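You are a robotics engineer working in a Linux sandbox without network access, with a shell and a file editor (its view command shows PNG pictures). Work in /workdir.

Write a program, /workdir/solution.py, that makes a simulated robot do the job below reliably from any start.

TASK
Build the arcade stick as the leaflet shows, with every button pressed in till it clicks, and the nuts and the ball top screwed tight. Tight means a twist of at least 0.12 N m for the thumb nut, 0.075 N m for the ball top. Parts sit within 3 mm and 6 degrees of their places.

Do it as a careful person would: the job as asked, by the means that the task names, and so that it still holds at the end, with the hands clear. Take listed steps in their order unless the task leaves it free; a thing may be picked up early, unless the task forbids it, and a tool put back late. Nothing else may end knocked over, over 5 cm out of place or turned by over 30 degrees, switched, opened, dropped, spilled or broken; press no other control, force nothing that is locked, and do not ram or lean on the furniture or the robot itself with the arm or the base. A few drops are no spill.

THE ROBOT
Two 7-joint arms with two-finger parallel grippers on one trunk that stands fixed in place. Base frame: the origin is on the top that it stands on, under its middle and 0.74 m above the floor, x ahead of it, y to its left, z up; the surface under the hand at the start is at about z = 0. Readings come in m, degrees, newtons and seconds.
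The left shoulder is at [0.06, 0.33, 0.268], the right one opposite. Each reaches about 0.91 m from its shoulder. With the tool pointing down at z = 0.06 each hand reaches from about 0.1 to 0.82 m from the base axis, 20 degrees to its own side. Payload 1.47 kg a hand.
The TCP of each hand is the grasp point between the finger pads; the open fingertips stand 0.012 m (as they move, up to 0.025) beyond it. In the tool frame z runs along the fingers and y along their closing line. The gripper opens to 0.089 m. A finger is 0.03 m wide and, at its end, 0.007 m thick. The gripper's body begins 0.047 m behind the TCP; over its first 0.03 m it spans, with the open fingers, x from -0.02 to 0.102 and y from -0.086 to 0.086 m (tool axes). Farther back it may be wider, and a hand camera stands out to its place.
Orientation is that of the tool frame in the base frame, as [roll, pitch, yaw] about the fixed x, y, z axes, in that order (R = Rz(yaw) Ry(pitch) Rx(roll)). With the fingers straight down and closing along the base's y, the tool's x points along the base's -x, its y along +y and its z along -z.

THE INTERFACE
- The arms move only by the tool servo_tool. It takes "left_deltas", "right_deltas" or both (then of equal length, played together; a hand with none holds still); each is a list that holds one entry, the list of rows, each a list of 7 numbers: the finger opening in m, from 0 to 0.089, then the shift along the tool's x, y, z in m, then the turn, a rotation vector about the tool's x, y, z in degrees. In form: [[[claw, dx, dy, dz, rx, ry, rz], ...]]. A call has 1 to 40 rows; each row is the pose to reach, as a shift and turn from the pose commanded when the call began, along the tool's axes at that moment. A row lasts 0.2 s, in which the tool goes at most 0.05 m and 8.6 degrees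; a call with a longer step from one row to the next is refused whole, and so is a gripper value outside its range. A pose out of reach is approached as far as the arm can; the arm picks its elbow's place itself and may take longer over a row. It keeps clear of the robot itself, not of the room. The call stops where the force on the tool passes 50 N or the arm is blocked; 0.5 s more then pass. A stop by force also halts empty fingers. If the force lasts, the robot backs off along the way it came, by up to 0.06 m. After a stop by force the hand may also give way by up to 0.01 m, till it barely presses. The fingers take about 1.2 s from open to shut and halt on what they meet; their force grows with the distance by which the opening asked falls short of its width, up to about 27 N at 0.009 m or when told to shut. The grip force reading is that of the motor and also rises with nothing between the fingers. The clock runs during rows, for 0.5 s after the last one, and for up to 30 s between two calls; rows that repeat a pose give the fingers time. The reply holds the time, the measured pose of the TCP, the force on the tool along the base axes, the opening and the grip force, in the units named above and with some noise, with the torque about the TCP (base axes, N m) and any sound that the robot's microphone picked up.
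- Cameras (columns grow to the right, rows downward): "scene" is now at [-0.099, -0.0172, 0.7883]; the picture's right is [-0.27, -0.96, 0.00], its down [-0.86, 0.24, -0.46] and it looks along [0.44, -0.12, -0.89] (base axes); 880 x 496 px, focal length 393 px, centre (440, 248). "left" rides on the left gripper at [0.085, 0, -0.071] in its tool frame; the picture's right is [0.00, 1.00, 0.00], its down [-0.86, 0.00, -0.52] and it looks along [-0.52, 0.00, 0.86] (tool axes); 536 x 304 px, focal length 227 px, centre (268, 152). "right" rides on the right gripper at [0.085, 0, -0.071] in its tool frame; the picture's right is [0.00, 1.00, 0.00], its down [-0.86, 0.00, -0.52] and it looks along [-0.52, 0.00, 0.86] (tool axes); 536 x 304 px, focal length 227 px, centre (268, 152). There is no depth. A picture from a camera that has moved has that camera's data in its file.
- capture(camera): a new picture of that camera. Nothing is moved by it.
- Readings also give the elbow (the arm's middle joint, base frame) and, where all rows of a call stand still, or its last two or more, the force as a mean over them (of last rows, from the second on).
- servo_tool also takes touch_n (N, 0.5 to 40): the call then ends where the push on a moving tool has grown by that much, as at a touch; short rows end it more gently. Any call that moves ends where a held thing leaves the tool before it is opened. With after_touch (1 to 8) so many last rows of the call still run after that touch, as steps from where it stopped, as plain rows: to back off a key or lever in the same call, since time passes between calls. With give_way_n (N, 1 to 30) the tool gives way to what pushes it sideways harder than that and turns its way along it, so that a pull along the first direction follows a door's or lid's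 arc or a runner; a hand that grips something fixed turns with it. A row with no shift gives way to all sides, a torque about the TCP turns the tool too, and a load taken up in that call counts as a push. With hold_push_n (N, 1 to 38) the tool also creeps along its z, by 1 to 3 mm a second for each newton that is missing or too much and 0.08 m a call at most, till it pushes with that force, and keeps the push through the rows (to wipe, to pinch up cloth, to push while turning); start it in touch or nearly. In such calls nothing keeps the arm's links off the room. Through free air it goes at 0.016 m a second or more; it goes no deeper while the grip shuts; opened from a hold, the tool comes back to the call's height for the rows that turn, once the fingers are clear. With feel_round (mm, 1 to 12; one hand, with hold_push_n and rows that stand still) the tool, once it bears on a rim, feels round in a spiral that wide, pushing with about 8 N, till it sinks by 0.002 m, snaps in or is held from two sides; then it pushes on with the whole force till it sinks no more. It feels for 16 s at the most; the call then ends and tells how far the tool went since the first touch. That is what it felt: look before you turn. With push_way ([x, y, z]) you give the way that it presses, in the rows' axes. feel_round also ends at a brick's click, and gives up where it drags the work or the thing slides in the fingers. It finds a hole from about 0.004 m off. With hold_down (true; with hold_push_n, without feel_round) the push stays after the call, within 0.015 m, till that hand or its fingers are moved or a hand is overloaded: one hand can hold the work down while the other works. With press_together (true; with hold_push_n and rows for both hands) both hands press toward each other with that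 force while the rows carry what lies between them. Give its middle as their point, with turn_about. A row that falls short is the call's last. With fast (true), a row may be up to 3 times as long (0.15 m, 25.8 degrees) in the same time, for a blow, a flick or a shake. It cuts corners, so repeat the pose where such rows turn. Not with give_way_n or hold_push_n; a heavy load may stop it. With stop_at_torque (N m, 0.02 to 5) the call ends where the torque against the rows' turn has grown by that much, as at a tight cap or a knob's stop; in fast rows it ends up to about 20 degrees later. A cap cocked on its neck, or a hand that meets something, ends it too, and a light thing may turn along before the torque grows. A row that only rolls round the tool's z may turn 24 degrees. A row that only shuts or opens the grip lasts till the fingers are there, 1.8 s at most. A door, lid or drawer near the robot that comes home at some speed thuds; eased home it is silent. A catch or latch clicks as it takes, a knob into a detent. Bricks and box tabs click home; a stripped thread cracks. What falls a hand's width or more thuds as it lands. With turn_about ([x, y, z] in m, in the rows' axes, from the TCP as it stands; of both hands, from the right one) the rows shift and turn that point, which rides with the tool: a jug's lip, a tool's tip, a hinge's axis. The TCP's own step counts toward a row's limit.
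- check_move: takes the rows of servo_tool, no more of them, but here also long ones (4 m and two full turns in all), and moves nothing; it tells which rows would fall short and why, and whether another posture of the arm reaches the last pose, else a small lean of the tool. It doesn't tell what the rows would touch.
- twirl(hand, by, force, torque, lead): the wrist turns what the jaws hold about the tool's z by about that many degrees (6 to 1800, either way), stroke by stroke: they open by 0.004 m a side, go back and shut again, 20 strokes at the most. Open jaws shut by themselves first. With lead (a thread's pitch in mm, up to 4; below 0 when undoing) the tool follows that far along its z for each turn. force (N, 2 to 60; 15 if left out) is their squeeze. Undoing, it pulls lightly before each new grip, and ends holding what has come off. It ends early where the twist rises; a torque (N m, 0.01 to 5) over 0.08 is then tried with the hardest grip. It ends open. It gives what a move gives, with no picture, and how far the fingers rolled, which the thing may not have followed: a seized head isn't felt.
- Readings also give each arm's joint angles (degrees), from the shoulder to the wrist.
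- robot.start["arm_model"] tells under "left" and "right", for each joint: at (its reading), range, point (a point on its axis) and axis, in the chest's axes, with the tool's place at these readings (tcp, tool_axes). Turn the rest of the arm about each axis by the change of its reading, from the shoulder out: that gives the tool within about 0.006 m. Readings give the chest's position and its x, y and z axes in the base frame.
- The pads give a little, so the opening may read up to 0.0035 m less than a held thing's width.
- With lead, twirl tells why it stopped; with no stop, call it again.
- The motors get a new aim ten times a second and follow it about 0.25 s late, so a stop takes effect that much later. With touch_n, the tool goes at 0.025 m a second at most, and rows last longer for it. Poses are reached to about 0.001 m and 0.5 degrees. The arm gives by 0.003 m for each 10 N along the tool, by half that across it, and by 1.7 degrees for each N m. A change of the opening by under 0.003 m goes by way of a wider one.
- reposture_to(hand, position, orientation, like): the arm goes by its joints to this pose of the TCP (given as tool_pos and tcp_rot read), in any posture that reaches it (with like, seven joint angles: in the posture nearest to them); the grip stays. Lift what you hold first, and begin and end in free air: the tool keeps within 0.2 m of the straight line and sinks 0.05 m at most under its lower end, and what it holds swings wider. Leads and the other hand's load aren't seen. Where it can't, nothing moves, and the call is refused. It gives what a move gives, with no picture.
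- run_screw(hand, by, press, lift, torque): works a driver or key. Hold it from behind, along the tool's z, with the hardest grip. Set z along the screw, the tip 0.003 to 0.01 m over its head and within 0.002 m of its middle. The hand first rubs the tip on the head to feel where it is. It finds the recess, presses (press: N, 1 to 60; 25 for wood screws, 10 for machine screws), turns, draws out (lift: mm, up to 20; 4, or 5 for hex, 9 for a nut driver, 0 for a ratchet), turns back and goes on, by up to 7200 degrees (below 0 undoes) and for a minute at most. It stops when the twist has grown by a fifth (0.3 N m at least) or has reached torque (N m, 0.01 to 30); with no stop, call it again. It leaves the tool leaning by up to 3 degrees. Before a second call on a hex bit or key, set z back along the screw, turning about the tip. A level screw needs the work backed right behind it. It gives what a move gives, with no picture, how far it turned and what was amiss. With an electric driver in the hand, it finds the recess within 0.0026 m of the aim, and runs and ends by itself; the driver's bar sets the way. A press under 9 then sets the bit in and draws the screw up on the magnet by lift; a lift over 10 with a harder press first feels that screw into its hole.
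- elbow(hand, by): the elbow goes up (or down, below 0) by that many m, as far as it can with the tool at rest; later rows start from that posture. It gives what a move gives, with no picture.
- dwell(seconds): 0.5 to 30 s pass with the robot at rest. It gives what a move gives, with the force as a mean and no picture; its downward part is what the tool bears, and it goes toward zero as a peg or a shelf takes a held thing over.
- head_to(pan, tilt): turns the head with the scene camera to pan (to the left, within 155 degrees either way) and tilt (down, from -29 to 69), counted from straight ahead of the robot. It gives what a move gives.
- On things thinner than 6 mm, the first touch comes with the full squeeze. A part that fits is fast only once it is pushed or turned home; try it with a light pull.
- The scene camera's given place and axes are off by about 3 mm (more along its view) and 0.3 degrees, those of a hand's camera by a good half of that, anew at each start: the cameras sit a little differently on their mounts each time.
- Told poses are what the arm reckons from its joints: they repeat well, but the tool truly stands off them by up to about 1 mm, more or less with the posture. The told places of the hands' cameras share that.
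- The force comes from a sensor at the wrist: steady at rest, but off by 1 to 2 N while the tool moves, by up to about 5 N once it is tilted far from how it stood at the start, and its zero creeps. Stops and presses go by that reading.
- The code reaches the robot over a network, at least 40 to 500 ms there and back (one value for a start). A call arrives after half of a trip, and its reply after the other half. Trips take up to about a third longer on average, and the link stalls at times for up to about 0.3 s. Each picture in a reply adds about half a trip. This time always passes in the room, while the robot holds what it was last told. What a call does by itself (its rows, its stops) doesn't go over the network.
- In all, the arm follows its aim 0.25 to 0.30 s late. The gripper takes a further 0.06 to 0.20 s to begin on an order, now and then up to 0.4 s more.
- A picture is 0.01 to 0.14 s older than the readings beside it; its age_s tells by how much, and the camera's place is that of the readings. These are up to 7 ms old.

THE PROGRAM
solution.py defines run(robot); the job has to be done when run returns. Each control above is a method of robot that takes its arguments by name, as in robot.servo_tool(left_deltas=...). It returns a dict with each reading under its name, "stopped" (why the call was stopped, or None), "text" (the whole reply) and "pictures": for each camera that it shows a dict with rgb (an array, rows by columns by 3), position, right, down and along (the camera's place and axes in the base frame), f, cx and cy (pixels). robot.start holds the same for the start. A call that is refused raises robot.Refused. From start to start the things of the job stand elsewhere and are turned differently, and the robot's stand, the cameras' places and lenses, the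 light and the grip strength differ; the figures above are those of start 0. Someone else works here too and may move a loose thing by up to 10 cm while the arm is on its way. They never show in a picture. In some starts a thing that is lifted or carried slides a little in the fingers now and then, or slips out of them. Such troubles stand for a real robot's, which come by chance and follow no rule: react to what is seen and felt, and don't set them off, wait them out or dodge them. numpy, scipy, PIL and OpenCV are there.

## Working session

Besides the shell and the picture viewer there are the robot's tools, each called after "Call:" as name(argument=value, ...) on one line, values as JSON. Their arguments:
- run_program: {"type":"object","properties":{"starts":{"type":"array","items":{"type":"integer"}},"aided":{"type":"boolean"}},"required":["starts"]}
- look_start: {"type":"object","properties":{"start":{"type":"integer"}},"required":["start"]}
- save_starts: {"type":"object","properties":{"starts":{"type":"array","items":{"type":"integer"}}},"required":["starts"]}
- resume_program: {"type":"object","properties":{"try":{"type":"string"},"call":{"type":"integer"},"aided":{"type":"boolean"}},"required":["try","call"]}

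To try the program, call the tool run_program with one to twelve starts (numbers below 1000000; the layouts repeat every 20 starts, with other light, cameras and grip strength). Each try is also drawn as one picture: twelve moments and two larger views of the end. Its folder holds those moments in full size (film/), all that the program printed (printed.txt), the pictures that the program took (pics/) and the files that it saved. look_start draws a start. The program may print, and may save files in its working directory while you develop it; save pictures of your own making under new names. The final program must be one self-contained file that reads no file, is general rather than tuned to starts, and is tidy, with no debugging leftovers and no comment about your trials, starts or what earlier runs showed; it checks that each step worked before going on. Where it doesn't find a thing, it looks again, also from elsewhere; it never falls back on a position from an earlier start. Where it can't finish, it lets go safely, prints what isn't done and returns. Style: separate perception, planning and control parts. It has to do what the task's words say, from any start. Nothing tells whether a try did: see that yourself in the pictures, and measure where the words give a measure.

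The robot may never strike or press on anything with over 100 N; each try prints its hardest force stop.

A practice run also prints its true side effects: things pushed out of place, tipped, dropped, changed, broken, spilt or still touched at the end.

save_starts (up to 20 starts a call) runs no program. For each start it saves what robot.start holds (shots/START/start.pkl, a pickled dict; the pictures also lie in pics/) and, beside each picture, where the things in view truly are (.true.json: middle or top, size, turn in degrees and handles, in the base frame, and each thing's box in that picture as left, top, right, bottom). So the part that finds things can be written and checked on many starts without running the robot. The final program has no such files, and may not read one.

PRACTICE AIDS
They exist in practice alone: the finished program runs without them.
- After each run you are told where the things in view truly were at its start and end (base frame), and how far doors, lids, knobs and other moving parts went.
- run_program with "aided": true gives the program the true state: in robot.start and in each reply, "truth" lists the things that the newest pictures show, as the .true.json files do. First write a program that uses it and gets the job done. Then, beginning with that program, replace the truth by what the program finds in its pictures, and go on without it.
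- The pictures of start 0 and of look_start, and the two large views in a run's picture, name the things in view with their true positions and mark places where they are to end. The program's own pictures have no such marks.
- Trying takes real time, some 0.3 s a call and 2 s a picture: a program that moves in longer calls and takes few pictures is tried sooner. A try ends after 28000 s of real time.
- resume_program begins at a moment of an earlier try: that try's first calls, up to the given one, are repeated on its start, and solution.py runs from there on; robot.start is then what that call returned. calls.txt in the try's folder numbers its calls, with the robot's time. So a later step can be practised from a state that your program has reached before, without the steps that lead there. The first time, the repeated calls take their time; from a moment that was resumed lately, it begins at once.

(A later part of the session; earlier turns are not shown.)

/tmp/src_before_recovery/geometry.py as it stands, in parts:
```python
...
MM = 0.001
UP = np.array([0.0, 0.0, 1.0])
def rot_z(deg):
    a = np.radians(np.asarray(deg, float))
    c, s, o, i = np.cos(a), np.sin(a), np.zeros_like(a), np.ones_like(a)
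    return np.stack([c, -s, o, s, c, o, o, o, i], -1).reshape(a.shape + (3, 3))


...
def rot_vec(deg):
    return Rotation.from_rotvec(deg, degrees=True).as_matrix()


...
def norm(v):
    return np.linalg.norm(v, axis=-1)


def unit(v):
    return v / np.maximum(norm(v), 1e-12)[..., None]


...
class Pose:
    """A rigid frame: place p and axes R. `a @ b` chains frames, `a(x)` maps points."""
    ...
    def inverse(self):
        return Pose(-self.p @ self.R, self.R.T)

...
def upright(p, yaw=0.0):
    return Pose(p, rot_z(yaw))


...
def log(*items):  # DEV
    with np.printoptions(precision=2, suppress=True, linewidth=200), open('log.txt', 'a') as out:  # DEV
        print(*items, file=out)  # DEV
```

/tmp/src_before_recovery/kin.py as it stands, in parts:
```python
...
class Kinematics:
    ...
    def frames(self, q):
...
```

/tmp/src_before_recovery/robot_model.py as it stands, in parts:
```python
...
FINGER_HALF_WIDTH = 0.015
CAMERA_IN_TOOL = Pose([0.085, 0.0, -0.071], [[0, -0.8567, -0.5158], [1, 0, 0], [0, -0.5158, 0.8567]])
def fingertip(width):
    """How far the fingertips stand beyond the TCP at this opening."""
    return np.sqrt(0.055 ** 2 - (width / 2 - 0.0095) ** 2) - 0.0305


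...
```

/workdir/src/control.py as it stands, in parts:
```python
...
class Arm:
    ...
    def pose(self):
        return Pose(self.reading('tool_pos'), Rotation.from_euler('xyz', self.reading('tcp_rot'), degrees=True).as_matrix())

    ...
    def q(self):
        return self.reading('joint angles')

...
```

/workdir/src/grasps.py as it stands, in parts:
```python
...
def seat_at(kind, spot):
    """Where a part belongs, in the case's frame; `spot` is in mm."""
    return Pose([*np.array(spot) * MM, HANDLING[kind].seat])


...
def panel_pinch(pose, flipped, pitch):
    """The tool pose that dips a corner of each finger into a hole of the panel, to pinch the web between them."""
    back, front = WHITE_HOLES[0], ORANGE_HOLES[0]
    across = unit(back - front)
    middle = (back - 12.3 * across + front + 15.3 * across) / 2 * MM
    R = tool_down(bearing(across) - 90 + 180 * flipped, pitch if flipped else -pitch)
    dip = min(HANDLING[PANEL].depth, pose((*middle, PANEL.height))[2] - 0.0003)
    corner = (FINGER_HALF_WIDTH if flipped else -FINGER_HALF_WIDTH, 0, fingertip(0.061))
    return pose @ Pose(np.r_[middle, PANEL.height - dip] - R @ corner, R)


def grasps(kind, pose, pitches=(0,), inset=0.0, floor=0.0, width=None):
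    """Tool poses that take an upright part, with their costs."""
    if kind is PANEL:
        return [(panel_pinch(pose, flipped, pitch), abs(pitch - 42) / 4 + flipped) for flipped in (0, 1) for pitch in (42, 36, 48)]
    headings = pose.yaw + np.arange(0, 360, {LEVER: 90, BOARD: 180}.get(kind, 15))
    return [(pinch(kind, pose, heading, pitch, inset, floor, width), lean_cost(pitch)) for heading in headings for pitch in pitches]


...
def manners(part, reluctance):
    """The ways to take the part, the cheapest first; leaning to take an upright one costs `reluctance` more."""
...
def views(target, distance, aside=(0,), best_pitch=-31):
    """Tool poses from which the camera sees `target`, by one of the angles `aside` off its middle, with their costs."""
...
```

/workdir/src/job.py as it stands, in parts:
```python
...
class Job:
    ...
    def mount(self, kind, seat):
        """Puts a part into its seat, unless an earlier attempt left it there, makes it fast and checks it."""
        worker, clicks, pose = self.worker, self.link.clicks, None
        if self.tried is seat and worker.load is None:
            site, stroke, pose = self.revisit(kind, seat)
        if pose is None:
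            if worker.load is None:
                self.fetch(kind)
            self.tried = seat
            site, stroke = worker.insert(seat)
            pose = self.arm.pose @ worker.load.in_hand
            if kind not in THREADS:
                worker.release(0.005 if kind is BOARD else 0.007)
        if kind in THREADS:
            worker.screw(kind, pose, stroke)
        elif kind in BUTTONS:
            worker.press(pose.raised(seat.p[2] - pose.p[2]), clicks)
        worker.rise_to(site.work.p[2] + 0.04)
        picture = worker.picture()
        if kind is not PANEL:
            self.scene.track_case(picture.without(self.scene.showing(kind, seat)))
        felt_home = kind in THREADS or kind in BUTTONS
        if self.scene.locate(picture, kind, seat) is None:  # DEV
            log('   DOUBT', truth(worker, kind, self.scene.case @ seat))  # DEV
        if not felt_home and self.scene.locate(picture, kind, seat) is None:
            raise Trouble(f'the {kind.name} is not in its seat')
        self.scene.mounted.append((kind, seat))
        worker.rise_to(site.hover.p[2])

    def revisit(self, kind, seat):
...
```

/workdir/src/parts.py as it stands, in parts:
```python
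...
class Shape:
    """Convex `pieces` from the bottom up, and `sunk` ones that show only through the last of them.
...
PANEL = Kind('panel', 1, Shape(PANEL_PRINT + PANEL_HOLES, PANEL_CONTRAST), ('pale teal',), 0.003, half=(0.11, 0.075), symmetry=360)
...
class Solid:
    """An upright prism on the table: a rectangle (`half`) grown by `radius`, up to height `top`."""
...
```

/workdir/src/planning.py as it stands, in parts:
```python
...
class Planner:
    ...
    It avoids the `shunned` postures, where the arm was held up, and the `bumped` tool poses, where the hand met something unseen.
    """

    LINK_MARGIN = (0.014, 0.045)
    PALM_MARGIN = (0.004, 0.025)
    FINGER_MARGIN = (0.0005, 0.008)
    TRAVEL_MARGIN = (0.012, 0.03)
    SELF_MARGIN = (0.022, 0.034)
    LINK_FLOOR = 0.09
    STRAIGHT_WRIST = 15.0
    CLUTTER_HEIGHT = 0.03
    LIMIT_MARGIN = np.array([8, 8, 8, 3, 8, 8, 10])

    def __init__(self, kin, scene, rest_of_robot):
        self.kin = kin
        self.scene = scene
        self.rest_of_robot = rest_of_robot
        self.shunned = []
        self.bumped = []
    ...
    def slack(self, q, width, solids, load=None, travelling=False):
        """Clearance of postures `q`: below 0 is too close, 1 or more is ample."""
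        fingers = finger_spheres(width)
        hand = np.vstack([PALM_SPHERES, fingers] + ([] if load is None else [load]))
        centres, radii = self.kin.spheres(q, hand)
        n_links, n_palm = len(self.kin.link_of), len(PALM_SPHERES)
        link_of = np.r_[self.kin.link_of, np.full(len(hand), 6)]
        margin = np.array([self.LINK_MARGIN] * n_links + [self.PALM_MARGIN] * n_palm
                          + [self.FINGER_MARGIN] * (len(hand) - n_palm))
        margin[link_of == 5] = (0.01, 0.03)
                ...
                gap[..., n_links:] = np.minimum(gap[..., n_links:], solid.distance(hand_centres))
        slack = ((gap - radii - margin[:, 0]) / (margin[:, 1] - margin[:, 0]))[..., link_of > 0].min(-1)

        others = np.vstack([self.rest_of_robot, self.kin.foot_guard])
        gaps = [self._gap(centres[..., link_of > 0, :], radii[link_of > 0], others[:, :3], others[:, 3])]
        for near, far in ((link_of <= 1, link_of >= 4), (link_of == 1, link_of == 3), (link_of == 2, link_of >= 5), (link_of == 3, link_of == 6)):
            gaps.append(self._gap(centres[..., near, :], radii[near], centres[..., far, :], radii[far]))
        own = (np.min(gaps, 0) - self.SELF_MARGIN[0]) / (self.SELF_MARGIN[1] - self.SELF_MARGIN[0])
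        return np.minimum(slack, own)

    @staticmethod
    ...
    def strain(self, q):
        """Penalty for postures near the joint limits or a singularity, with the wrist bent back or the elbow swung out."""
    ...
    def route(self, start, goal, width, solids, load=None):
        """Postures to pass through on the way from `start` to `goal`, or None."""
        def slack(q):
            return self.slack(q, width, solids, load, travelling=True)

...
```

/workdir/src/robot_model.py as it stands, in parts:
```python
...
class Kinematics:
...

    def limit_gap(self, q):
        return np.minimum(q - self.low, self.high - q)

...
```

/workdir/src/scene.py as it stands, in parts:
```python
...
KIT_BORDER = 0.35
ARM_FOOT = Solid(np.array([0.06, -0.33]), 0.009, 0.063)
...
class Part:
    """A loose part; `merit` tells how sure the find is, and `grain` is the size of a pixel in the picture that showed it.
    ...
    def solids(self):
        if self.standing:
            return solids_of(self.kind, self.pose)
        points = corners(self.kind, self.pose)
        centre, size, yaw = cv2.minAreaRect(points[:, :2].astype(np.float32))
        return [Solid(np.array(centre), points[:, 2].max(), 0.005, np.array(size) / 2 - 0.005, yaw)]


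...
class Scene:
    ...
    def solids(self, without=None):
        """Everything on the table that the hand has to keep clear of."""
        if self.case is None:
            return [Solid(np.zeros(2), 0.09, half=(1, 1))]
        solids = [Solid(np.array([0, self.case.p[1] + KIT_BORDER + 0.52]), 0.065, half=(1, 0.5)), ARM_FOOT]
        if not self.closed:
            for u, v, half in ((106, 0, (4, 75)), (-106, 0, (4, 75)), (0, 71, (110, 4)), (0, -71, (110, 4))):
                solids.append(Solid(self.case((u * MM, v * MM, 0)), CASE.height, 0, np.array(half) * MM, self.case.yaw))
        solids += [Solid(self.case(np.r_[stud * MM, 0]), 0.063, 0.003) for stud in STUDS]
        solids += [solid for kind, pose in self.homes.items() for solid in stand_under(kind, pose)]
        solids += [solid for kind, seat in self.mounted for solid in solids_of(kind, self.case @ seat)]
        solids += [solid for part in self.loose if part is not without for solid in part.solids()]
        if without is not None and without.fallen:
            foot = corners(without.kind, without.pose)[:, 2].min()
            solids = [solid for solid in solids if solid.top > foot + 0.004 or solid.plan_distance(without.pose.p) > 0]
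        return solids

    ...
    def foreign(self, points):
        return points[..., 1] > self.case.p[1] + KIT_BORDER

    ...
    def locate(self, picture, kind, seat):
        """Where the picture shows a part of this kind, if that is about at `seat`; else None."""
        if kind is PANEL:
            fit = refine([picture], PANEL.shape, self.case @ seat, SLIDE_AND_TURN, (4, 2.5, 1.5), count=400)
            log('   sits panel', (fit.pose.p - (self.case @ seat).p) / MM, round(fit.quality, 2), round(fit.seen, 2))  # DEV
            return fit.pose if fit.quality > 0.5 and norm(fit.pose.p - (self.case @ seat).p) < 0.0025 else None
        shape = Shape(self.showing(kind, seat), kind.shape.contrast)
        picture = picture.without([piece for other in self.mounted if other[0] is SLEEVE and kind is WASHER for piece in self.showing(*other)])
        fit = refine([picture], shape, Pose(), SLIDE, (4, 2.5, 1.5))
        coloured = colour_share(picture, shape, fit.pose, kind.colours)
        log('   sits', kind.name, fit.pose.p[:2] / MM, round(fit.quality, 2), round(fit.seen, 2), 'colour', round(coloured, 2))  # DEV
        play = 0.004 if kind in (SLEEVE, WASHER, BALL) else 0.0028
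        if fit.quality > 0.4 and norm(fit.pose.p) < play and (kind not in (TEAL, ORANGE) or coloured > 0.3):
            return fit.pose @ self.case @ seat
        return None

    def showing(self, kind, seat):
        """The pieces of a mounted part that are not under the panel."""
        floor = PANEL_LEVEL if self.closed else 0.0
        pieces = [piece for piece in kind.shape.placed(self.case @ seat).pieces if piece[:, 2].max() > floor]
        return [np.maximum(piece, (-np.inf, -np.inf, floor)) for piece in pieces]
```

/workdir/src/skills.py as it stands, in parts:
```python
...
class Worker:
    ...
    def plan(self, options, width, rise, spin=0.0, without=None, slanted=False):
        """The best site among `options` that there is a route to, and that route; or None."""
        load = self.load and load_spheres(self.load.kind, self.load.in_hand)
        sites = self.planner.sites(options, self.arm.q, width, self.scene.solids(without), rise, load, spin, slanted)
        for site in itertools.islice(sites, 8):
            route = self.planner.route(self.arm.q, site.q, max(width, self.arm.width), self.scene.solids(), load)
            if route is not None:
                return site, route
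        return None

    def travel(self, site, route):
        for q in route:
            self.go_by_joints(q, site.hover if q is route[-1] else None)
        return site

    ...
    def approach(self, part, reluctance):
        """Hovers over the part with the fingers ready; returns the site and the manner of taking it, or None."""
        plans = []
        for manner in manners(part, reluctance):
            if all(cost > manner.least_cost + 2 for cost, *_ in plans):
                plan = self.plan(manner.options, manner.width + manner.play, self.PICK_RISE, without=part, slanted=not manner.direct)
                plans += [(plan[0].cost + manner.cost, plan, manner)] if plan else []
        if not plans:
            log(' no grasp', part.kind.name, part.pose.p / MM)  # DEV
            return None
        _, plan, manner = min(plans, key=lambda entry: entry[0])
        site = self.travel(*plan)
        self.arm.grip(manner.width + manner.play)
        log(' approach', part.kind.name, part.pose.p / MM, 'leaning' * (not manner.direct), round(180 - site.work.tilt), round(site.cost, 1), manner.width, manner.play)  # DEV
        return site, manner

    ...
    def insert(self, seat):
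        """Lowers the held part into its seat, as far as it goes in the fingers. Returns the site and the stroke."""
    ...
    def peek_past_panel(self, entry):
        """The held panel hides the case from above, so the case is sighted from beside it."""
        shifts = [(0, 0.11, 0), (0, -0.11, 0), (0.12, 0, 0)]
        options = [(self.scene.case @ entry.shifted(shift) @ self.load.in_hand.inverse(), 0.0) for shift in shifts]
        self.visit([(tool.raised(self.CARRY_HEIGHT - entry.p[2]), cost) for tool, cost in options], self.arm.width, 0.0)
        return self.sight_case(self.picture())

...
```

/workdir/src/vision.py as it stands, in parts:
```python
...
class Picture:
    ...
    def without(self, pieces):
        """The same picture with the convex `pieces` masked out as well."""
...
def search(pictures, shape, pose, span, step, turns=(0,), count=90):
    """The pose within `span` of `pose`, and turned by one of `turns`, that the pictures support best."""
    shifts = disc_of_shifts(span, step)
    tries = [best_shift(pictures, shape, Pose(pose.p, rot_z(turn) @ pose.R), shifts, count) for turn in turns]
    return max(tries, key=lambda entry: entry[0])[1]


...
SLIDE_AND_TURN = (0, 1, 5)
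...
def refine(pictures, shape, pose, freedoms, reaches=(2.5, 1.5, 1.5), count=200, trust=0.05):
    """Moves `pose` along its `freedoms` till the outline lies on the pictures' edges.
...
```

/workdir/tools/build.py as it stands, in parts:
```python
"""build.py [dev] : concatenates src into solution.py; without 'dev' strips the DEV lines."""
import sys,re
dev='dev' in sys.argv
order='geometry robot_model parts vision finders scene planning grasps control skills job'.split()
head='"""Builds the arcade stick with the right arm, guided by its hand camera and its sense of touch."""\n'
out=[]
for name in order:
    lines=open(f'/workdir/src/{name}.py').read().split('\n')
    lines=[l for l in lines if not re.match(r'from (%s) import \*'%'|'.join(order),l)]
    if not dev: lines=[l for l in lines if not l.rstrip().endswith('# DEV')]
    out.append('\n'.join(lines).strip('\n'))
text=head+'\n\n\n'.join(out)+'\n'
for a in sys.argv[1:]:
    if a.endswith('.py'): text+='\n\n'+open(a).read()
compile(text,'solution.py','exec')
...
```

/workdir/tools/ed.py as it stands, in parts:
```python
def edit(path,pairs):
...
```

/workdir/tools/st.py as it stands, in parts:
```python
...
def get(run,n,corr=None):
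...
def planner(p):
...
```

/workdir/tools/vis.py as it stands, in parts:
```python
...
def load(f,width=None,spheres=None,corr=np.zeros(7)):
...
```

```bash
cd /workdir && cat > /tmp/b.py <<'EOF'
import sys; sys.path.insert(0,'/workdir/tools')
from st import *
import re
Q=[]
for f in sorted(glob.glob('/workdir/runs/0[23]*/log.txt')):
    for line in open(f):
        m=re.match(r'\s+picture \d+ [\d.]+ \[.*?\] \[(.*?)\]',line)
        if m: Q.append([float(x) for x in m.group(1).split()])
Q=np.array([q for q in Q if len(q)==7]); print(len(Q))
print(np.percentile(Q,[0,1,5,50,95,99,100],axis=0).round())
print(np.unique(Q[np.abs(Q[:,1])>58].round(-1),axis=0))
EOF
python3 /tmp/b.py
```

```text
4572
[[-158.  -99. -156.   55. -154.  -76. -162.]
 [-127.  -67. -150.   86. -135.  -63. -152.]
 [ -82.  -55. -134.  103.  -33.   29. -148.]
 [  -8.  -28.    1.  158.    2.   52.  -55.]
 [  94.   39.   85.  171.   38.   90.  143.]
 [ 138.   58.  142.  174.  146.  104.  152.]
 [ 170.   96.  155.  179.  154.  122.  165.]]
[[-140.   60.  110.  150.  -60.   80.  -60.]
 [-110.   60.  120.  160.  -50.   70.  -50.]
 [ -80.   60.  150.  150.  -20.   90. -130.]
 [ -70.  -60.   10.  170.   20.   70.  -70.]
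 [ -60.  -60.    0.  170.   40.   50.  -80.]
 [ -50.  -60.   -0.  170.   -0.   70.  100.]
 [ -40.  -90.   20.  160.   40.   90.  -30.]
 [ -20.  -60.  -40.  170.  -30.   70.  -80.]
 [ -20.  -60.  -40.  170.  -30.   70.  -70.]
 [ -20.  -60.  -30.  170.  -30.   60.  -40.]
 [ -20.  -60.  -30.  170.  -30.   60.  -20.]
 [ -20.  -60.  -30.  170.  -30.   70.  -70.]
 [ -20.  -60.  -30.  170.  -30.   70.  -60.]
 [ -20.  -60.  -30.  170.  -20.   70.  -20.]
 [ -20.  -60.  -20.  170.  -20.   70.  -10.]
 [ -20.  -60.   20.  170.   20.   60.   70.]
 [ -20.  -60.   20.  170.   20.   80.   70.]
 [ -20.   60.  140.  160.  -50.  110.  150.]
 [ -10.  -70.    0.  170.    0.   80.  -10.]
 [ -10.  -60.  -30.  170.  -30.   70.  -90.]
 [   0.  -70.  -30.  170.  -30.   80.  -20.]
 [   0.  -70.  -20.  170.  -10.   90. -120.]
 [   0.  -60.  -40.  170.  -40.   70.  -90.]
 [   0.  -60.  -40.  170.  -40.   70.  -10.]
 [  -0.  -60.  -40.  170.  -30.   70.  -60.]
 [   0.  -60.  -40.  170.  -30.   70.  -50.]
 [  -0.  -60.  -40.  170.  -30.   70.  100.]
 [   0.  -60.  -30.  170.  -30.   70.  -20.]
 [   0.  -60.  -30.  170.  -30.   80.  -20.]
 [  10.  -70.  -40.  170.  -40.   70.  -80.]
 [  10.  -70.  -40.  170.  -30.   80.  -80.]
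 [  10.  -70.  -30.  170.  -30.   80.  -90.]
 [  10.  -70.  -30.  170.  -30.   80.  -10.]
 [  10.  -60.  -40.  170.  -30.   70.    0.]
 [  10.  -60.  -20.  170.  -20.   70. -100.]
 [  10.  -60.  -20.  170.  -20.   70.   70.]
 [  10.  -60.  -10.  170.  -10.   70.   20.]
 [  10.  -60.   20.  170.   20.   70.  -70.]
 [  20.  -60.  -30.  170.  -20.   60.   80.]
 [  20.  -60.  -20.  170.  -20.   70.  -30.]
 [  20.  -60.  -20.  170.  -20.   70.  -20.]
 [  20.  -60.  -20.  170.  -10.   70.  -20.]
 [  20.  -60.  -20.  180.  -20.   60. -130.]
 [  20.  -60.  -20.  180.  -20.   60.  110.]
 [  20.  -60.  -10.  170.  -10.   70. -100.]
 [  20.  -60.    0.  170.    0.   70.  -40.]
 [  20.  -60.   -0.  170.   -0.   70.   50.]
 [  30.  -60.  -40.  170.  -40.   70.   90.]
 [  30.  -60.  -40.  180.  -40.   70. -150.]
 [  30.  -60.  -30.  170.  -30.   70. -140.]
 [  30.  -60.  -30.  170.  -30.   70.  100.]
 [  30.  -60.  -30.  170.  -20.   80.  100.]
 [  30.  -60.  -30.  180.  -30.   60.  100.]
 [  30.  -60.  -30.  180.  -20.   70.  110.]
 [  30.  -60.  -20.  170.  -20.   70.   80.]
 [  30.  -60.  -20.  170.  -20.   70.  110.]
 [  30.  -60.  -20.  170.  -20.   80. -130.]
 [  30.  -60.  -20.  170.  -20.   80.   80.]
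 [  30.  -60.  -20.  170.  -20.   80.  110.]
 [  30.  -60.   -0.  180.   -0.   60.   60.]
 [  40.  -70.  -50.  180.  -50.   70.  -50.]
 [  40.  -70.  -40.  170.  -40.   70. -140.]
 [  40.  -70.  -40.  170.  -40.   70.  110.]
 [  40.  -70.  -40.  170.  -40.   80. -140.]
 [  40.  -70.  -40.  170.  -40.   80.  -50.]
 [  40.  -70.  -40.  170.  -40.   80.  110.]
 [  40.  -70.  -40.  170.  -30.   80. -120.]
 [  40.  -70.  -40.  170.  -30.   80.   90.]
 [  40.  -70.  -30.  170.  -30.   80. -150.]
 [  40.  -70.  -30.  170.  -30.   80. -140.]
 [  40.  -70.  -30.  170.  -30.   80.  -60.]
 [  40.  -70.  -30.  170.  -30.   80.   90.]
 [  40.  -60.  -50.  180.  -50.   70.  -50.]
 [  40.  -60.  -50.  180.  -40.   70.  -60.]
 [  40.  -60.    0.  170.    0.   80.   10.]
 [  40.  -60.   10.  160.    0.   90.  140.]
 [  50. -100.  -50.  170.  -60.  100.  -30.]
 [  50. -100.  -40.  170.  -50.  110.  -30.]
 [  50.  -70.  -40.  160.  -40.   80.  -50.]
 [  50.  -70.  -40.  170.  -40.   80.  -50.]
 [  50.  -70.  -40.  170.  -40.   90.  -50.]
 [  50.  -60.    0.  170.  -30.   80.  120.]
 [  60.  -60.   10.  170.  -30.   70.  100.]
 [  60.   60. -150.  170.   50.   80. -120.]
 [  60.   60. -150.  170.   50.   90. -120.]
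 [  70.  -60.  -30.  170.  -30.   60.  -40.]
 [  70.  -60.  -30.  170.  -20.   70.   20.]
 [  70.  -60.  -20.  170.  -20.   70.  -30.]
 [  70.  -60.  -20.  170.  -20.   70.    0.]
 [  70.  -60.  -20.  170.  -20.   70.   20.]
 [  70.   70. -130.  170. -130.  -80.   60.]
 [  80.  -60.  -40.  170.  -40.   70.  -10.]
 [  80.  -60.  -40.  170.  -30.   70.  -30.]
 [  80.  -60.  -30.  170.  -30.   70.   30.]
 [  90.  -60.   10.  170.  -30.   70.  100.]
 [ 110.  -70.   10.  170.  -20.   90.  120.]
 [ 120.   60. -150.  170.   20.   70. -130.]
 [ 120.   60. -150.  170.   30.   70. -140.]
 [ 120.   60. -150.  170.   30.   80. -140.]
 [ 130.   60. -150.  160.   20.   80.  140.]
 [ 130.   60. -150.  170.   30.   70.  -90.]
 [ 130.   60. -150.  170.   30.   70.  -80.]
 [ 130.   60. -150.  170.   30.   80.   50.]
 [ 140.   60. -150.  160.   30.   70.  -40.]
 [ 140.   60. -150.  160.   30.   70.   30.]
 [ 140.   60. -150.  170.   20.   70. -120.]
 [ 140.   60. -150.  170.   30.   70. -100.]
 [ 140.   60. -120.  160.   90.   90. -120.]
 [ 140.   70. -150.  170.   30.   80.   40.]
 [ 150.   60. -150.  170.   30.   70. -100.]
 [ 150.   60. -140.  170.   40.   70. -100.]
 [ 150.   60. -140.  170.   40.   70.   20.]
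 [ 150.   70. -140.  160.   30.   80.   30.]
 [ 160.   60. -140.  170. -140.  -70.  -20.]
 [ 160.   90. -130.  160.   50.  100.  -60.]
 [ 160.   90. -120.  170.   60.  100.  -70.]
 [ 160.  100. -130.  160.   60.  110.  -60.]
 [ 170.   60. -120.  160. -130.  -70.  -20.]
 [ 170.   60. -120.  160. -130.  -70.    0.]
 [ 170.   70. -120.  160. -130.  -80.  -50.]]
```

```bash
cd /workdir && sed -n 95,279p src/vision.py; cat tools/ed.py
```

```text
    def rays(self, pixels):
        pixels = np.asarray(pixels, float)
        return np.concatenate([pixels, np.ones_like(pixels[..., :1])], -1) @ np.linalg.inv(self.matrix).T

    def pixel_size(self, point):
        return float(max((point - self.eye) @ self.matrix[2], 0.01) / self.f)

    def at(self, image, pixels):
        """Values of `image` at the nearest pixels; beyond the border, those of the border."""
        u, v = np.moveaxis(np.clip(pixels + 0.5, 0, self.size - 1).astype(int), -1, 0)
        return image[v, u]

    def sees(self, points):
        return self.at(self.clear, self.project(points))


@dataclass
class Outline:
    """Points on a shape's visible edges (part frame), with their normals in the picture and their pieces' contrast."""
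    points: np.ndarray
    normals: np.ndarray
    contrast: np.ndarray

    def agreement(self, picture, pixels):
        """How well the picture's edges at `pixels` run along the outline, from -1 to 1."""
        nx, ny = self.normals.T
        aligned = np.sum(picture.at(picture.edges, pixels) * np.c_[nx * nx - ny * ny, 2 * nx * ny], -1)
        if not self.contrast.any():
            return aligned
        gx, gy = np.einsum('...nak,nk->a...n', picture.at(picture.gradient, pixels), self.contrast)
        outward, along = gx * nx + gy * ny, gx * ny - gy * nx
        signed = (outward * np.abs(outward) - along ** 2) / (gx * gx + gy * gy + picture.EDGE_NOISE ** 2)
        return np.where(self.contrast.any(1), signed, aligned)


class Hull:
    """A convex piece's silhouette in a picture."""

    def __init__(self, picture, piece, pose):
        pixels = picture.project(pose(piece))
        order = cv2.convexHull(pixels.astype(np.float32), returnPoints=False)[:, 0]
        self.corners, self.pixels = piece[order], pixels[order]
        run = np.roll(self.pixels, -1, 0) - self.pixels
        self.outward = unit(run[:, ::-1] * (1, -1))
        self.lengths = np.r_[0, np.cumsum(norm(run))]

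    def samples(self, spacing):
        along = np.arange(min(spacing, self.lengths[-1]) / 2, self.lengths[-1], spacing)
        side = np.searchsorted(self.lengths, along, 'right') - 1
        share = ((along - self.lengths[side]) / np.diff(self.lengths)[side])[:, None]
        return self.corners[side] * (1 - share) + np.roll(self.corners, -1, 0)[side] * share, self.outward[side]

    def distance(self, pixels):
        return (pixels @ self.outward.T - np.sum(self.pixels * self.outward, 1)).max(1)


def outline(picture, shape, pose, count=130):
    """The edges of `shape` at `pose`; each piece hides those behind it."""
    pieces = shape.pieces[::1 if pose.inverse()(picture.eye)[2] > 0 else -1]
    hulls = [Hull(picture, piece, pose) for piece in (*pieces, *shape.sunk)]
    spacing = max(sum(hull.lengths[-1] for hull in hulls) / count, 1.2)
    points, normals, contrast = [], [], []
    for k, hull in enumerate(hulls):
        samples, outward = hull.samples(spacing)
        pixels = picture.project(pose(samples))
        free = np.ones(len(samples), bool)
        for cover in hulls[k + 1:len(pieces)]:
            free &= cover.distance(pixels) > 0.7
        if shape.sunk and k >= len(pieces) - 1:
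            free &= hulls[-1 if k < len(pieces) else len(pieces) - 1].distance(pixels) < 0
        points.append(samples[free])
        normals.append(outward[free])
        contrast.append(np.tile(shape.contrast[k] if k < len(shape.contrast) else ANY, (free.sum(), 1)))
    return Outline(np.vstack(points), np.vstack(normals), np.vstack(contrast))


def support(picture, edges, pose, shifts):
    """For each shift of the pose, the outline's summed agreement with the picture and the count of its visible points."""
    pixels = picture.project(pose(edges.points) + shifts[:, None])
    return edges.agreement(picture, pixels).sum(1), picture.at(picture.clear, pixels).sum(1)


def disc_of_shifts(span, step):
    ticks = np.arange(-int(span / step), int(span / step) + 1) * step
    return np.array([(x, y, 0) for x in ticks for y in ticks if np.hypot(x, y) <= span + step / 2])


def best_shift(pictures, shape, pose, shifts, count):
    """The score and the pose for that one of `shifts` which the pictures support best."""
    outlines = [outline(picture, shape, pose, count) for picture in pictures]
    agreement, seen = np.sum([support(p, edges, pose, shifts) for p, edges in zip(pictures, outlines)], 0)
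    score = agreement / np.maximum(seen, 0.6 * max(1, *(len(edges.points) for edges in outlines)))
    return score.max(), pose.shifted(shifts[score.argmax()])


def search(pictures, shape, pose, span, step, turns=(0,), count=90):
    """The pose within `span` of `pose`, and turned by one of `turns`, that the pictures support best."""
    shifts = disc_of_shifts(span, step)
    tries = [best_shift(pictures, shape, Pose(pose.p, rot_z(turn) @ pose.R), shifts, count) for turn in turns]
    return max(tries, key=lambda entry: entry[0])[1]


def nearest_edges(picture, edges, pixels, reach):
    """For each outline pixel, the signed distance to the strongest edge across it, and whether there is one."""
    steps = np.arange(-reach - 0.75, reach + 0.76, 0.25)
    grid = (pixels[:, None] + steps[:, None] * edges.normals[:, None]).astype(np.float32)
    profile = cv2.remap(picture.rgb, grid[..., 0], grid[..., 1], cv2.INTER_CUBIC, borderMode=cv2.BORDER_REPLICATE)
    rise = (profile[:, 4:] - profile[:, :-4]) / (profile.mean(1, keepdims=True) + 30)
    slope = np.where(edges.contrast.any(1)[:, None], np.einsum('nsk,nk->ns', rise, edges.contrast), norm(rise))
    peak = np.clip(slope.argmax(1), 1, slope.shape[1] - 2)
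    before, top, after = (slope[np.arange(len(peak)), peak + k] for k in (-1, 0, 1))
    offset = steps[2:-2][peak] + 0.25 * np.clip((before - after) / (2 * (before - 2 * top + after) - 1e-9), -1, 1)
    aligned = edges.agreement(picture, pixels + offset[:, None] * edges.normals) > 0.3
    return offset, aligned & (top >= np.maximum(before, after))


@dataclass
class Fit:
    """A fitted pose; `quality` is the share of the visible outline that lies on edges, `seen` the share that is visible."""
    pose: Pose
    quality: float
    seen: float


SLIDE = (0, 1)
SLIDE_AND_TURN = (0, 1, 5)
ANY_WAY = (0, 1, 2, 3, 4, 5)
CAMERA = (6, 7, 8, 9, 10, 11, 12)
CAMERA_STIFFNESS = (0.7, 0.7, 0.3, 70, 70, 70, 8)


def refine(pictures, shape, pose, freedoms, reaches=(2.5, 1.5, 1.5), count=200, trust=0.05):
    """Moves `pose` along its `freedoms` till the outline lies on the pictures' edges.

    The freedoms count x, y, z, the turns about them, and then the entries of the pictures' common correction.
    `trust` holds the pose at its first value where the edges say little.
    """
    stiffness = np.r_[np.full(6, trust), CAMERA_STIFFNESS][list(freedoms)]
    departure = np.r_[np.zeros(6), pictures[0].correction][list(freedoms)]

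    def moved(values):
        change = np.zeros(13)
        change[list(freedoms)] = values
        if max(freedoms) in CAMERA:
            for picture in pictures:
                picture.correct(correction + change[6:])
        return Pose(pose.p + change[:3] * MM, rot_vec(change[3:6]) @ pose.R)

    def across(trial):
        return np.concatenate([np.sum(p.project(trial(e.points)) * e.normals, 1) for p, e in zip(pictures, outlines)])

    for reach in (*reaches, None):
        correction = pictures[0].correction
        outlines = [outline(picture, shape, pose, count) for picture in pictures]
        measured = [(*nearest_edges(p, e, p.project(pose(e.points)), reach or 1.5), p.sees(pose(e.points)))
                    for p, e in zip(pictures, outlines) if len(e.points)]
        if not measured:
            return Fit(pose, 0.0, 0.0)
        offset, found, visible = map(np.concatenate, zip(*measured))
        found &= visible
        if reach is None or found.sum() < 8:
            break
        now = across(pose)
        slopes = np.column_stack([(across(moved(0.1 * axis)) - now) / 0.1 for axis in np.eye(len(freedoms))])[found]
        values = np.zeros(len(freedoms))
        for scale in (reach, reach / 2, reach / 4, reach / 4):
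            weighted = slopes.T / (1 + ((slopes @ values - offset[found]) / scale) ** 2)
            values = np.linalg.solve(weighted @ slopes + np.diag(stiffness), weighted @ offset[found] - stiffness * departure)
        pose, departure = moved(values), departure + values
    closeness = np.where(found, np.exp(-0.5 * (offset / 0.8) ** 2), 0)
    return Fit(pose, float(closeness.sum() / max(visible.sum(), 8)), float(visible.mean()))


def colour_share(picture, shape, pose, colours):
    """The share of the shape's visible silhouette that shows one of these colours."""
    pixels = picture.project(pose(np.vstack(shape.pieces)))
    low = np.clip(pixels.min(0).astype(int), 0, picture.size - 1)
    high = np.clip(pixels.max(0).astype(int) + 2, low + 1, picture.size)
    inside = np.zeros((high - low)[::-1], np.uint8)
    cv2.fillConvexPoly(inside, cv2.convexHull((np.clip(pixels - low, -5000, 5000)).round().astype(np.int32)), 1)
    window = np.s_[low[1]:high[1], low[0]:high[0]]
    inside = (inside > 0) & picture.clear[window]
    return float((picture.coloured(colours)[window] & inside).sum() / max(inside.sum(), 1))


def edit(path,pairs):
    path='/workdir/src/'+path; s=open(path).read()
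    for a,b in pairs:
        if isinstance(a,tuple):
            assert s.count(a[0])==1,(path,a[0],s.count(a[0])); i=s.index(a[0]); j=s.index(a[1],i) if a[1] else len(s); s=s[:i]+b+s[j:]
        else:
            assert s.count(a)==1,(path,a,s.count(a)); s=s.replace(a,b)
    open(path,'w').write(s)
```

```bash
cd /workdir && cat > /tmp/a.py <<'EOF'
import sys; sys.path.insert(0,'/workdir/tools')
from st import *
p=get('038_start94',19); P=planner(p); sc=p.scene; q=np.array(p.reply['right_joint angles'])
print(sc.room.wall_y,sc.case)
sites=list(itertools.islice(P.sites(views(np.array([0.14,sc.room.wall_y+.375,0]),.29),q,.004,sc.solids(),0),8))
for s in sites:
    t=time.time(); r=P.route(q,s.q,.004,sc.solids()); print(round(s.cost,1),s.q.round(),r and [x.round().tolist() for x in r],round(time.time()-t,1))
s=sites[0]
line=np.linspace(q,s.q,25); print(P.slack(line,.004,sc.solids(),None,True).round(1))
g=s.q.copy(); g[6]=q[6]; line=np.linspace(q,g,25); print(P.slack(line,.004,sc.solids(),None,True).round(1))
line=np.linspace(g,s.q,25); print(P.slack(line,.004,sc.solids(),None,True).round(1))
EOF
python3 /tmp/a.py
```

```text
-0.4892382991253716 None
4.2 [-25.  30. 156. 158. -41.  91. 152.] [[-1.0, 96.0, 120.0, 111.0, -3.0, 116.0, 167.0], [-25.0, 39.0, 164.0, 141.0, -38.0, 114.0, 141.0], [-25.0, 30.0, 156.0, 158.0, -41.0, 91.0, 152.0]] 0.3
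4.5 [  22.  -25.   19.  147.   26.   84. -152.] [[22.0, -25.0, 19.0, 147.0, 26.0, 84.0, -152.0]] 0.0
4.6 [  10.  -27.   29.  147.   30.   86. -156.] [[10.0, -27.0, 29.0, 147.0, 30.0, 86.0, -156.0]] 0.0
4.7 [-14.  33. 145. 157. -44.  95. 156.] [[-37.0, 22.0, 111.0, 99.0, -20.0, 96.0, 157.0], [-22.0, 48.0, 137.0, 76.0, -35.0, 96.0, 157.0], [-7.0, 74.0, 162.0, 53.0, -51.0, 96.0, 157.0], [-11.0, 57.0, 159.0, 96.0, -45.0, 107.0, 152.0], [-14.0, 41.0, 156.0, 140.0, -40.0, 118.0, 146.0], [-14.0, 33.0, 145.0, 157.0, -44.0, 95.0, 156.0]] 0.2
7.3 [ -13.  -49.   10.  171.   42.   92. -140.] [[-13.0, -49.0, 10.0, 171.0, 42.0, 92.0, -140.0]] 0.0
7.4 [ -21.  -50.   18.  170.   45.   96. -144.] [[-21.0, -50.0, 18.0, 170.0, 45.0, 96.0, -144.0]] 0.0
7.4 [  -5.  -48.    3.  171.   39.   88. -136.] [[-5.0, -48.0, 3.0, 171.0, 39.0, 88.0, -136.0]] 0.0
7.7 [ -25.   34.   81.  122.   -8.   94. -140.] [[-25.0, 34.0, 81.0, 122.0, -8.0, 94.0, -140.0]] 0.0
[ 1.   0.8  0.6  0.5  0.4  0.3  0.2  0.2  0.3  0.3  0.3  0.2  0.1  0.  -0.  -0.1 -0.  -0.6 -2.6 -3.8 -3.9 -2.6 -0.6  0.2  0.9]
[ 1.   0.8  0.6  0.4  0.3  0.2  0.1  0.1  0.1  0.2  0.2  0.2  0.1  0.  -0.  -0.1 -0.  -0.6 -2.6 -3.8 -3.9 -2.6 -0.6  0.2  1. ]
[1.  1.  1.  1.  0.9 0.9 0.9 0.9 0.9 0.9 0.9 0.9 0.9 0.9 0.9 0.9 0.9 0.9 0.9 0.9 0.9 0.9 0.9 0.9 0.9]
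```

```bash
cd /workdir && cat > /tmp/b.py <<'EOF'
import sys; sys.path.insert(0,'/workdir/tools')
from st import *
import re
Q=[]
for f in sorted(glob.glob('/workdir/runs/0[23]*/log.txt')):
    for line in open(f):
        m=re.match(r'\s+picture \d+ [\d.]+ \[.*?\] \[(.*?)\]',line)
        if m: Q.append([float(x) for x in m.group(1).split()])
Q=np.array([q for q in Q if len(q)==7])
p=get('038_start94',19); P=planner(p); K=P.kin
def swivel(q):
    o=K.frames(q)[1]; line=unit(o[4]-o[0]); e=o[3]-o[0]; e=unit(e-np.sum(e*line,-1,keepdims=True)*line); up=unit(UP-line[...,2:]*line)
    return np.degrees(np.arccos(np.clip(np.sum(e*up,-1),-1,1))), o[3][...,2]
s,z=swivel(Q); print(np.percentile(s,[50,90,99,99.9,100]),np.percentile(z,[0,.1,1,10]))
print(np.c_[Q,s,z][np.argsort(-s)[:12]])
R=np.array([[-1,96,120,111,-3,116,167],[-11,73,166,53,-50,94,156],[8,98,159,113,-74,102,89],[39,78,148,53,-57,121,73]]); print(swivel(R),P.strain(R))
G=np.array([[-18,7.6,79.3,106.1,26.5,136.1,87.1],[21.9,37.9,72.9,56.3,16.5,106.1,37.9]]); print(swivel(G))
print(np.percentile(P.strain(Q),[50,90,99,100]))
EOF
python3 /tmp/b.py; grep -h "refused" runs/0[23]*/log.txt | wc -l;  grep -h "refused" runs/03*/log.txt | head -30
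```

```text
[ 7.   28.81 54.08 93.63 94.62] [0.25 0.29 0.42 0.48]
[[ 157.     96.   -128.    164.     55.    106.    -55.     94.62    0.27]
 [ 157.     96.   -128.    164.     55.    106.    -55.     94.62    0.27]
 [ -42.    -88.     18.    155.     37.     86.    -31.     93.63    0.33]
 [ -42.    -88.     18.    155.     37.     86.    -31.     93.63    0.33]
 [ -42.    -88.     18.    155.     37.     86.    -32.     93.63    0.33]
 [ -42.    -88.     18.    155.     37.     86.    -31.     93.63    0.33]
 [ -42.    -88.     18.    155.     37.     86.    -31.     93.63    0.33]
 [ -42.    -88.     18.    155.     37.     86.    -31.     93.63    0.33]
 [  54.    -97.    -45.    167.    -46.    106.    -31.     93.42    0.27]
 [ -42.    -88.     19.    155.     37.     86.    -31.     93.39    0.33]
 [ -42.    -88.     19.    155.     37.     86.    -31.     93.39    0.33]
 [ -42.    -88.     19.    155.     37.     86.    -31.     93.39    0.33]]
(array([111.96, 161.72, 148.7 , 141.42]), array([0.26, 0.4 , 0.28, 0.37])) [11.6   5.52  8.53  4.83]
(array([ 8.85, 47.78]), array([0.56, 0.49]))
[ 0.06  1.    4.84 11.72]
61
   refused [  28.  -20.  -17.  143.   74.   -7. -112.] [  57.  -30.  -32.  148.  112.  -35. -115.]
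   refused [ 112.   22. -134.  145.  -67.   -9.   79.] [ 112.   32. -134.  149. -111.  -36.  102.]
   refused [ 58.  10. -73. 143. -70.  -8.  -2.] [  87.   21. -103.  141. -103.  -33.   32.]
   refused [ 18.  -9. -17. 130.  76.  -3. -85.] [ 49. -25. -27. 144. 114. -32. -85.]
   refused [ 69. -30. -37. 150. 111. -20. -51.] [ 42. -27. -23. 152.  84.   3.  -8.]
   refused [  15.  -38.  -22.  159.   76.   -6. -132.] [  48.  -39.  -32.  156.  113.  -34. -132.]
   refused [  42.  -22.  -43.  145.   68.   -8. -118.] [  58.  -32.  -44.  149.  111.  -36. -132.]
   refused [ 109.   22. -100.  154.   94.   18.   89.] [ 97.  -3. -75. 148. 127. -15. 113.]
   refused [ -57.   29.   94.  139.   -4.   79. -140.] [-101.   -6.   69.  136.   37.   79. -148.]
   refused [-104.   -7.   72.  136.   38.   80. -148.] [-132.   21.  107.  139.   11.   62. -135.]
   refused [ 13. -17. -11. 142.  74.  -8. -84.] [ 46. -29. -23. 150. 114. -34. -84.]
   refused [ 36.  12. -96. 141.  26.  57. -90.] [ 23. -14. -75. 134.  11.  57. -84.]
   refused [ 30. -18. -46. 141.  75.  -9. -94.] [  39.  -29.  -43.  147.  114.  -35. -115.]
   refused [  4. -26.  -6. 152.  74.  -8. -78.] [ 41. -34. -21. 155. 116. -35. -84.]
   refused [ 43. -20. -25. 142.  71.  -8. -87.] [ 64. -30. -34. 147. 112. -35. -96.]
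   refused [ 36. -21. -26. 144.  72.  -8. -87.] [ 60. -31. -34. 148. 112. -35. -96.]
   refused [ 62.   5. -79. 139.  57.  22. -19.] [ 66.  -9. -69. 144.  90.  -5. -62.]
   refused [ 62.  -7. -65. 144.  90.  -4. -61.] [  69.  -25.  -56.  148.  120.  -34. -104.]
   refused [  -5.  -30.  -17.  152.   75.   -8. -122.] [  24.  -35.  -30.  152.  113.  -36. -129.]
   refused [102.  16. -88. 147. -76.  -9.  41.] [ 116.   28. -111.  149. -113.  -36.   60.]
   refused [ 104.   17. -125.  143.   19.   48.   25.] [ 79.  -1. -82. 130.  10.  56. -32.]
   refused [ 124.   15. -138.  148.   14.   45.  125.] [103.  -6. -89. 137.  -3.  53.  79.]
   refused [ 50. -18. -21. 141.  78.  -8. -98.] [  67.  -27.  -31.  146.  114.  -34. -106.]
   refused [  82.   13. -100.  128.   13.   52.  -61.] [ 32. -25. -64. 149.  -6.  61. -42.]
   refused [ 28. -25.  -3. 151.  79.  -9. -64.] [ 54. -34. -20. 155. 116. -35. -75.]
   refused [  57.  -19. -103.  139. -137.   17.  124.] [ 37. -15. -50. 151. -79.  49. -57.]
   refused [   2.  -36.  -24.  157.   69.   -8. -125.] [  27.  -38.  -33.  155.  112.  -35. -132.]
   refused [  48.   36. -149.  163.   48.   72.   42.] [  19.   -7. -123.  140.   28.   80. -152.]
   refused [  79.  -29.  -90.  134.   63.   -4. -142.] [  67.  -35.  -68.  143.  108.  -33. -147.]
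   refused [  82.   -0.  -75.  151.   95.   -2. -138.] [  69.  -20.  -61.  152.  123.  -32. -138.]
```

```bash
cd /workdir && grep -h "sits panel" runs/03*/log.txt | uniq | awk '{print $(NF-1),$NF}' | tr '\n' ';'; cat > /tmp/e.py <<'EOF'
import sys; sys.path.insert(0,'/workdir/tools')
from ed import edit
edit('robot_model.py',[("    def limit_gap(self, q):",'''    def elbow_swing(self, q):
        """By how many degrees the elbow is swung out of its highest place, round the line from the shoulder to the wrist."""
        origins = self.frames(q)[1]
        span = origins[4] - origins[0]
        cosine = np.sum(unit(np.cross(span, origins[3] - origins[0])) * unit(np.cross(span, UP)), -1)
        return np.degrees(np.arccos(np.clip(cosine, -1, 1)))

    def limit_gap(self, q):''')])
edit('planning.py',[("    LINK_FLOOR = 0.09\n","    LINK_FLOOR = 0.09\n    ELBOW_SWING = (85.0, 65.0)\n"),
('''        """Clearance of postures `q`: below 0 is too close, 1 or more is ample."""''','''        """Clearance of postures `q`: below 0 is too close, 1 or more is ample. The robot takes no posture with the elbow down."""'''),
("        return np.minimum(slack, own)\n","""        elbow = (self.kin.elbow_swing(q) - self.ELBOW_SWING[0]) / (self.ELBOW_SWING[1] - self.ELBOW_SWING[0])
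        return np.min([slack, own, elbow], 0)
""")])
edit('skills.py',[(("        for site in itertools.islice(sites, 8):\n            route","    def travel("),'''        plans = []
        for site in itertools.islice(sites, 8):
            if any(other.cost <= site.cost for other, _ in plans):
                break
            route = self.planner.route(self.arm.q, site.q, max(width, self.arm.width), self.scene.solids(), load)
            if route is not None:
                site.cost += (norm(np.diff([self.arm.q, *route], axis=0)).sum() - norm(site.q - self.arm.q)) / 50
                plans.append((site, route))
        return min(plans, key=lambda plan: plan[0].cost, default=None)

'''),
('''        """The held panel hides the case from above, so the case is sighted from beside it."""
''','''        """The held panel hides the case from above, so the case is sighted from beside it, unless the panel fills the view."""
        if self.load.in_hand.inverse()(CAMERA_IN_TOOL.p)[2] < 0.07:
            return True
''')])
edit('grasps.py',[(("    corner = (FINGER_HALF_WIDTH if flipped","def grasps("),'''    across_tip, along_edge = 0.002 / np.sin(np.radians(pitch)), 0.002 / np.cos(np.radians(pitch))
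    bearing_point = ((FINGER_HALF_WIDTH - across_tip) * (1 if flipped else -1), 0, fingertip(0.061) - along_edge)
    return pose @ Pose(np.r_[middle, PANEL.height - dip + 0.004] - R @ bearing_point, R)


'''),
("abs(pitch - 42) / 4 + flipped) for flipped in (0, 1) for pitch in (42, 36, 48)]","(pitch - 30) / 4 + 6 * flipped) for flipped in (0, 1) for pitch in (30, 36, 42)]")])
edit('scene.py',[(("        if kind is PANEL:\n            fit = refine([picture], PANEL.shape, self.case @ seat","        shape = Shape(self.showing"),'''        if kind is PANEL:
            return self._locate_panel(picture, seat)
'''),
("    def showing(self, kind, seat):",'''    def _locate_panel(self, picture, seat):
        """The panel lies this low over the case only with the studs in its holes, so it also tells where the case stands."""
        start = search([picture], PANEL.shape, self.case @ seat, 0.008, 0.001, count=200)
        fit = refine([picture], PANEL.shape, start, SLIDE_AND_TURN, (4, 2.5, 1.5), count=400)
        log('   sits panel', (fit.pose.p - (self.case @ seat).p) / MM, round(fit.quality, 2), round(fit.seen, 2))  # DEV
        if fit.quality < 0.58:
            return None
        self.case = fit.pose @ seat.inverse()
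        return fit.pose

    def showing(self, kind, seat):'''),
("        solids = [Solid(np.array([0, self.case.p[1] + KIT_BORDER + 0.52]), 0.065, half=(1, 0.5)), ARM_FOOT]\n",
"""        on_kit = without is not None and without.fallen and self.foreign(without.pose.p)
        solids = [Solid(np.array([0, self.case.p[1] + KIT_BORDER + 0.52]), 0.065 * (not on_kit), half=(1, 0.5)), ARM_FOOT]
""")])
edit('job.py',[("        self.scene.mounted.append((kind, seat))\n","        self.scene.mounted.append((kind, seat))\n        worker.lost_at = None\n")])
EOF
python3 /tmp/e.py && sed -n 1,30p src/geometry.py && cat > /tmp/a.py <<'EOF'
import sys; sys.path.insert(0,'/workdir/tools')
from st import *
for pitch in (30,42):
  for fl in (0,1):
    t=panel_pinch(upright((0,0,.012),0),fl,pitch); print(pitch,fl,t([(x,0,fingertip(.061)) for x in (-.015,.015)])*1000)
for run,n in (('038_start93',112),('038_start93',116),('038_start93',175),('038_start94',142)):
    p=get(run,n); c=p.scene.case.p.copy(); r=p.scene.locate(p,PANEL,seat_at(PANEL,(0,0))); print(r and (p.scene.case.p-c)*1000)
p=get('038_start94',157); P=planner(p); sc=p.scene
part=Part(PANEL,Pose([.3486,.2903,.0305],rot_vec(unit(np.cross(UP,[.13,-.22,.97]))*14.9)@rot_z(129)),2,.001,True); sc.loose.append(part)
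m=manners(part,3)[0]; print([(round(s.cost,1),s.q.round()) for s in itertools.islice(P.sites(m.options,None,.068,sc.solids(part),.095),2)])
EOF
python3 /tmp/a.py; time tools/par.sh reach.py
```

```text
0.87 0.56;0.88 0.54;0.86 0.54;0.08 0.46;0.07 0.47;0.08 0.48;0.06 0.47;0.08 0.48;0.1 0.48;0.88 0.55;0.86 0.55;0.88 0.56;0.88 0.56;0.9 0.56;0.87 0.55;0.87 0.56;0.88 0.56;0.89 0.55;0.79 0.56;0.9 0.56;0.88 0.55;0.89 0.6;0.87 0.54;0.9 0.43;0.87 0.55;0.09 0.57;import copy
import itertools
from dataclasses import dataclass, field

import cv2
import numpy as np
from scipy.spatial.transform import Rotation


# ============================================================================
# Geometry
# ============================================================================

MM = 0.001
UP = np.array([0.0, 0.0, 1.0])


def rot_z(deg):
    a = np.radians(np.asarray(deg, float))
    c, s, o, i = np.cos(a), np.sin(a), np.zeros_like(a), np.ones_like(a)
    return np.stack([c, -s, o, s, c, o, o, o, i], -1).reshape(a.shape + (3, 3))


def rot_y(deg):
    a = np.radians(np.asarray(deg, float))
    c, s, o, i = np.cos(a), np.sin(a), np.zeros_like(a), np.ones_like(a)
    return np.stack([c, o, s, o, i, o, -s, o, c], -1).reshape(a.shape + (3, 3))


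def rot_vec(deg):
30 0 [[ -0.88   8.76  10.  ]
 [-26.69   5.76  25.  ]]
30 1 [[-26.69   5.76  25.  ]
 [ -0.88   8.76  10.  ]]
42 0 [[ -2.76   8.54  10.  ]
 [-24.9    5.96  30.07]]
42 1 [[-24.9    5.96  30.07]
 [ -2.76   8.54  10.  ]]
[ 0.41 -2.95  0.  ]
[ 0.14 -2.67  0.  ]
[-0.22 -2.04  0.  ]
None
[(0.4, array([ 68.,  49.,   3.,  58., -19.,  77., 121.])), (0.5, array([ 74.,  50.,  -7.,  58., -11.,  76., 117.]))]
0 
1 
2 
3 
4 
5 
6 
7 
8 
10 
11 
12 
13 
14 
15 shaft [154, -316] None/None/15.9b
16 
17 
18 
19 teal b[83, -412] None/None/None
real	1m48.676s
user	3m10.849s
sys	0m14.661s
```

```bash
cd /workdir && sed -i 's/from dataclasses import dataclass, field/from dataclasses import dataclass/' src/geometry.py && grep -n "field" src/*.py
python3 tools/build.py dev
```

```text
2485 lines
```

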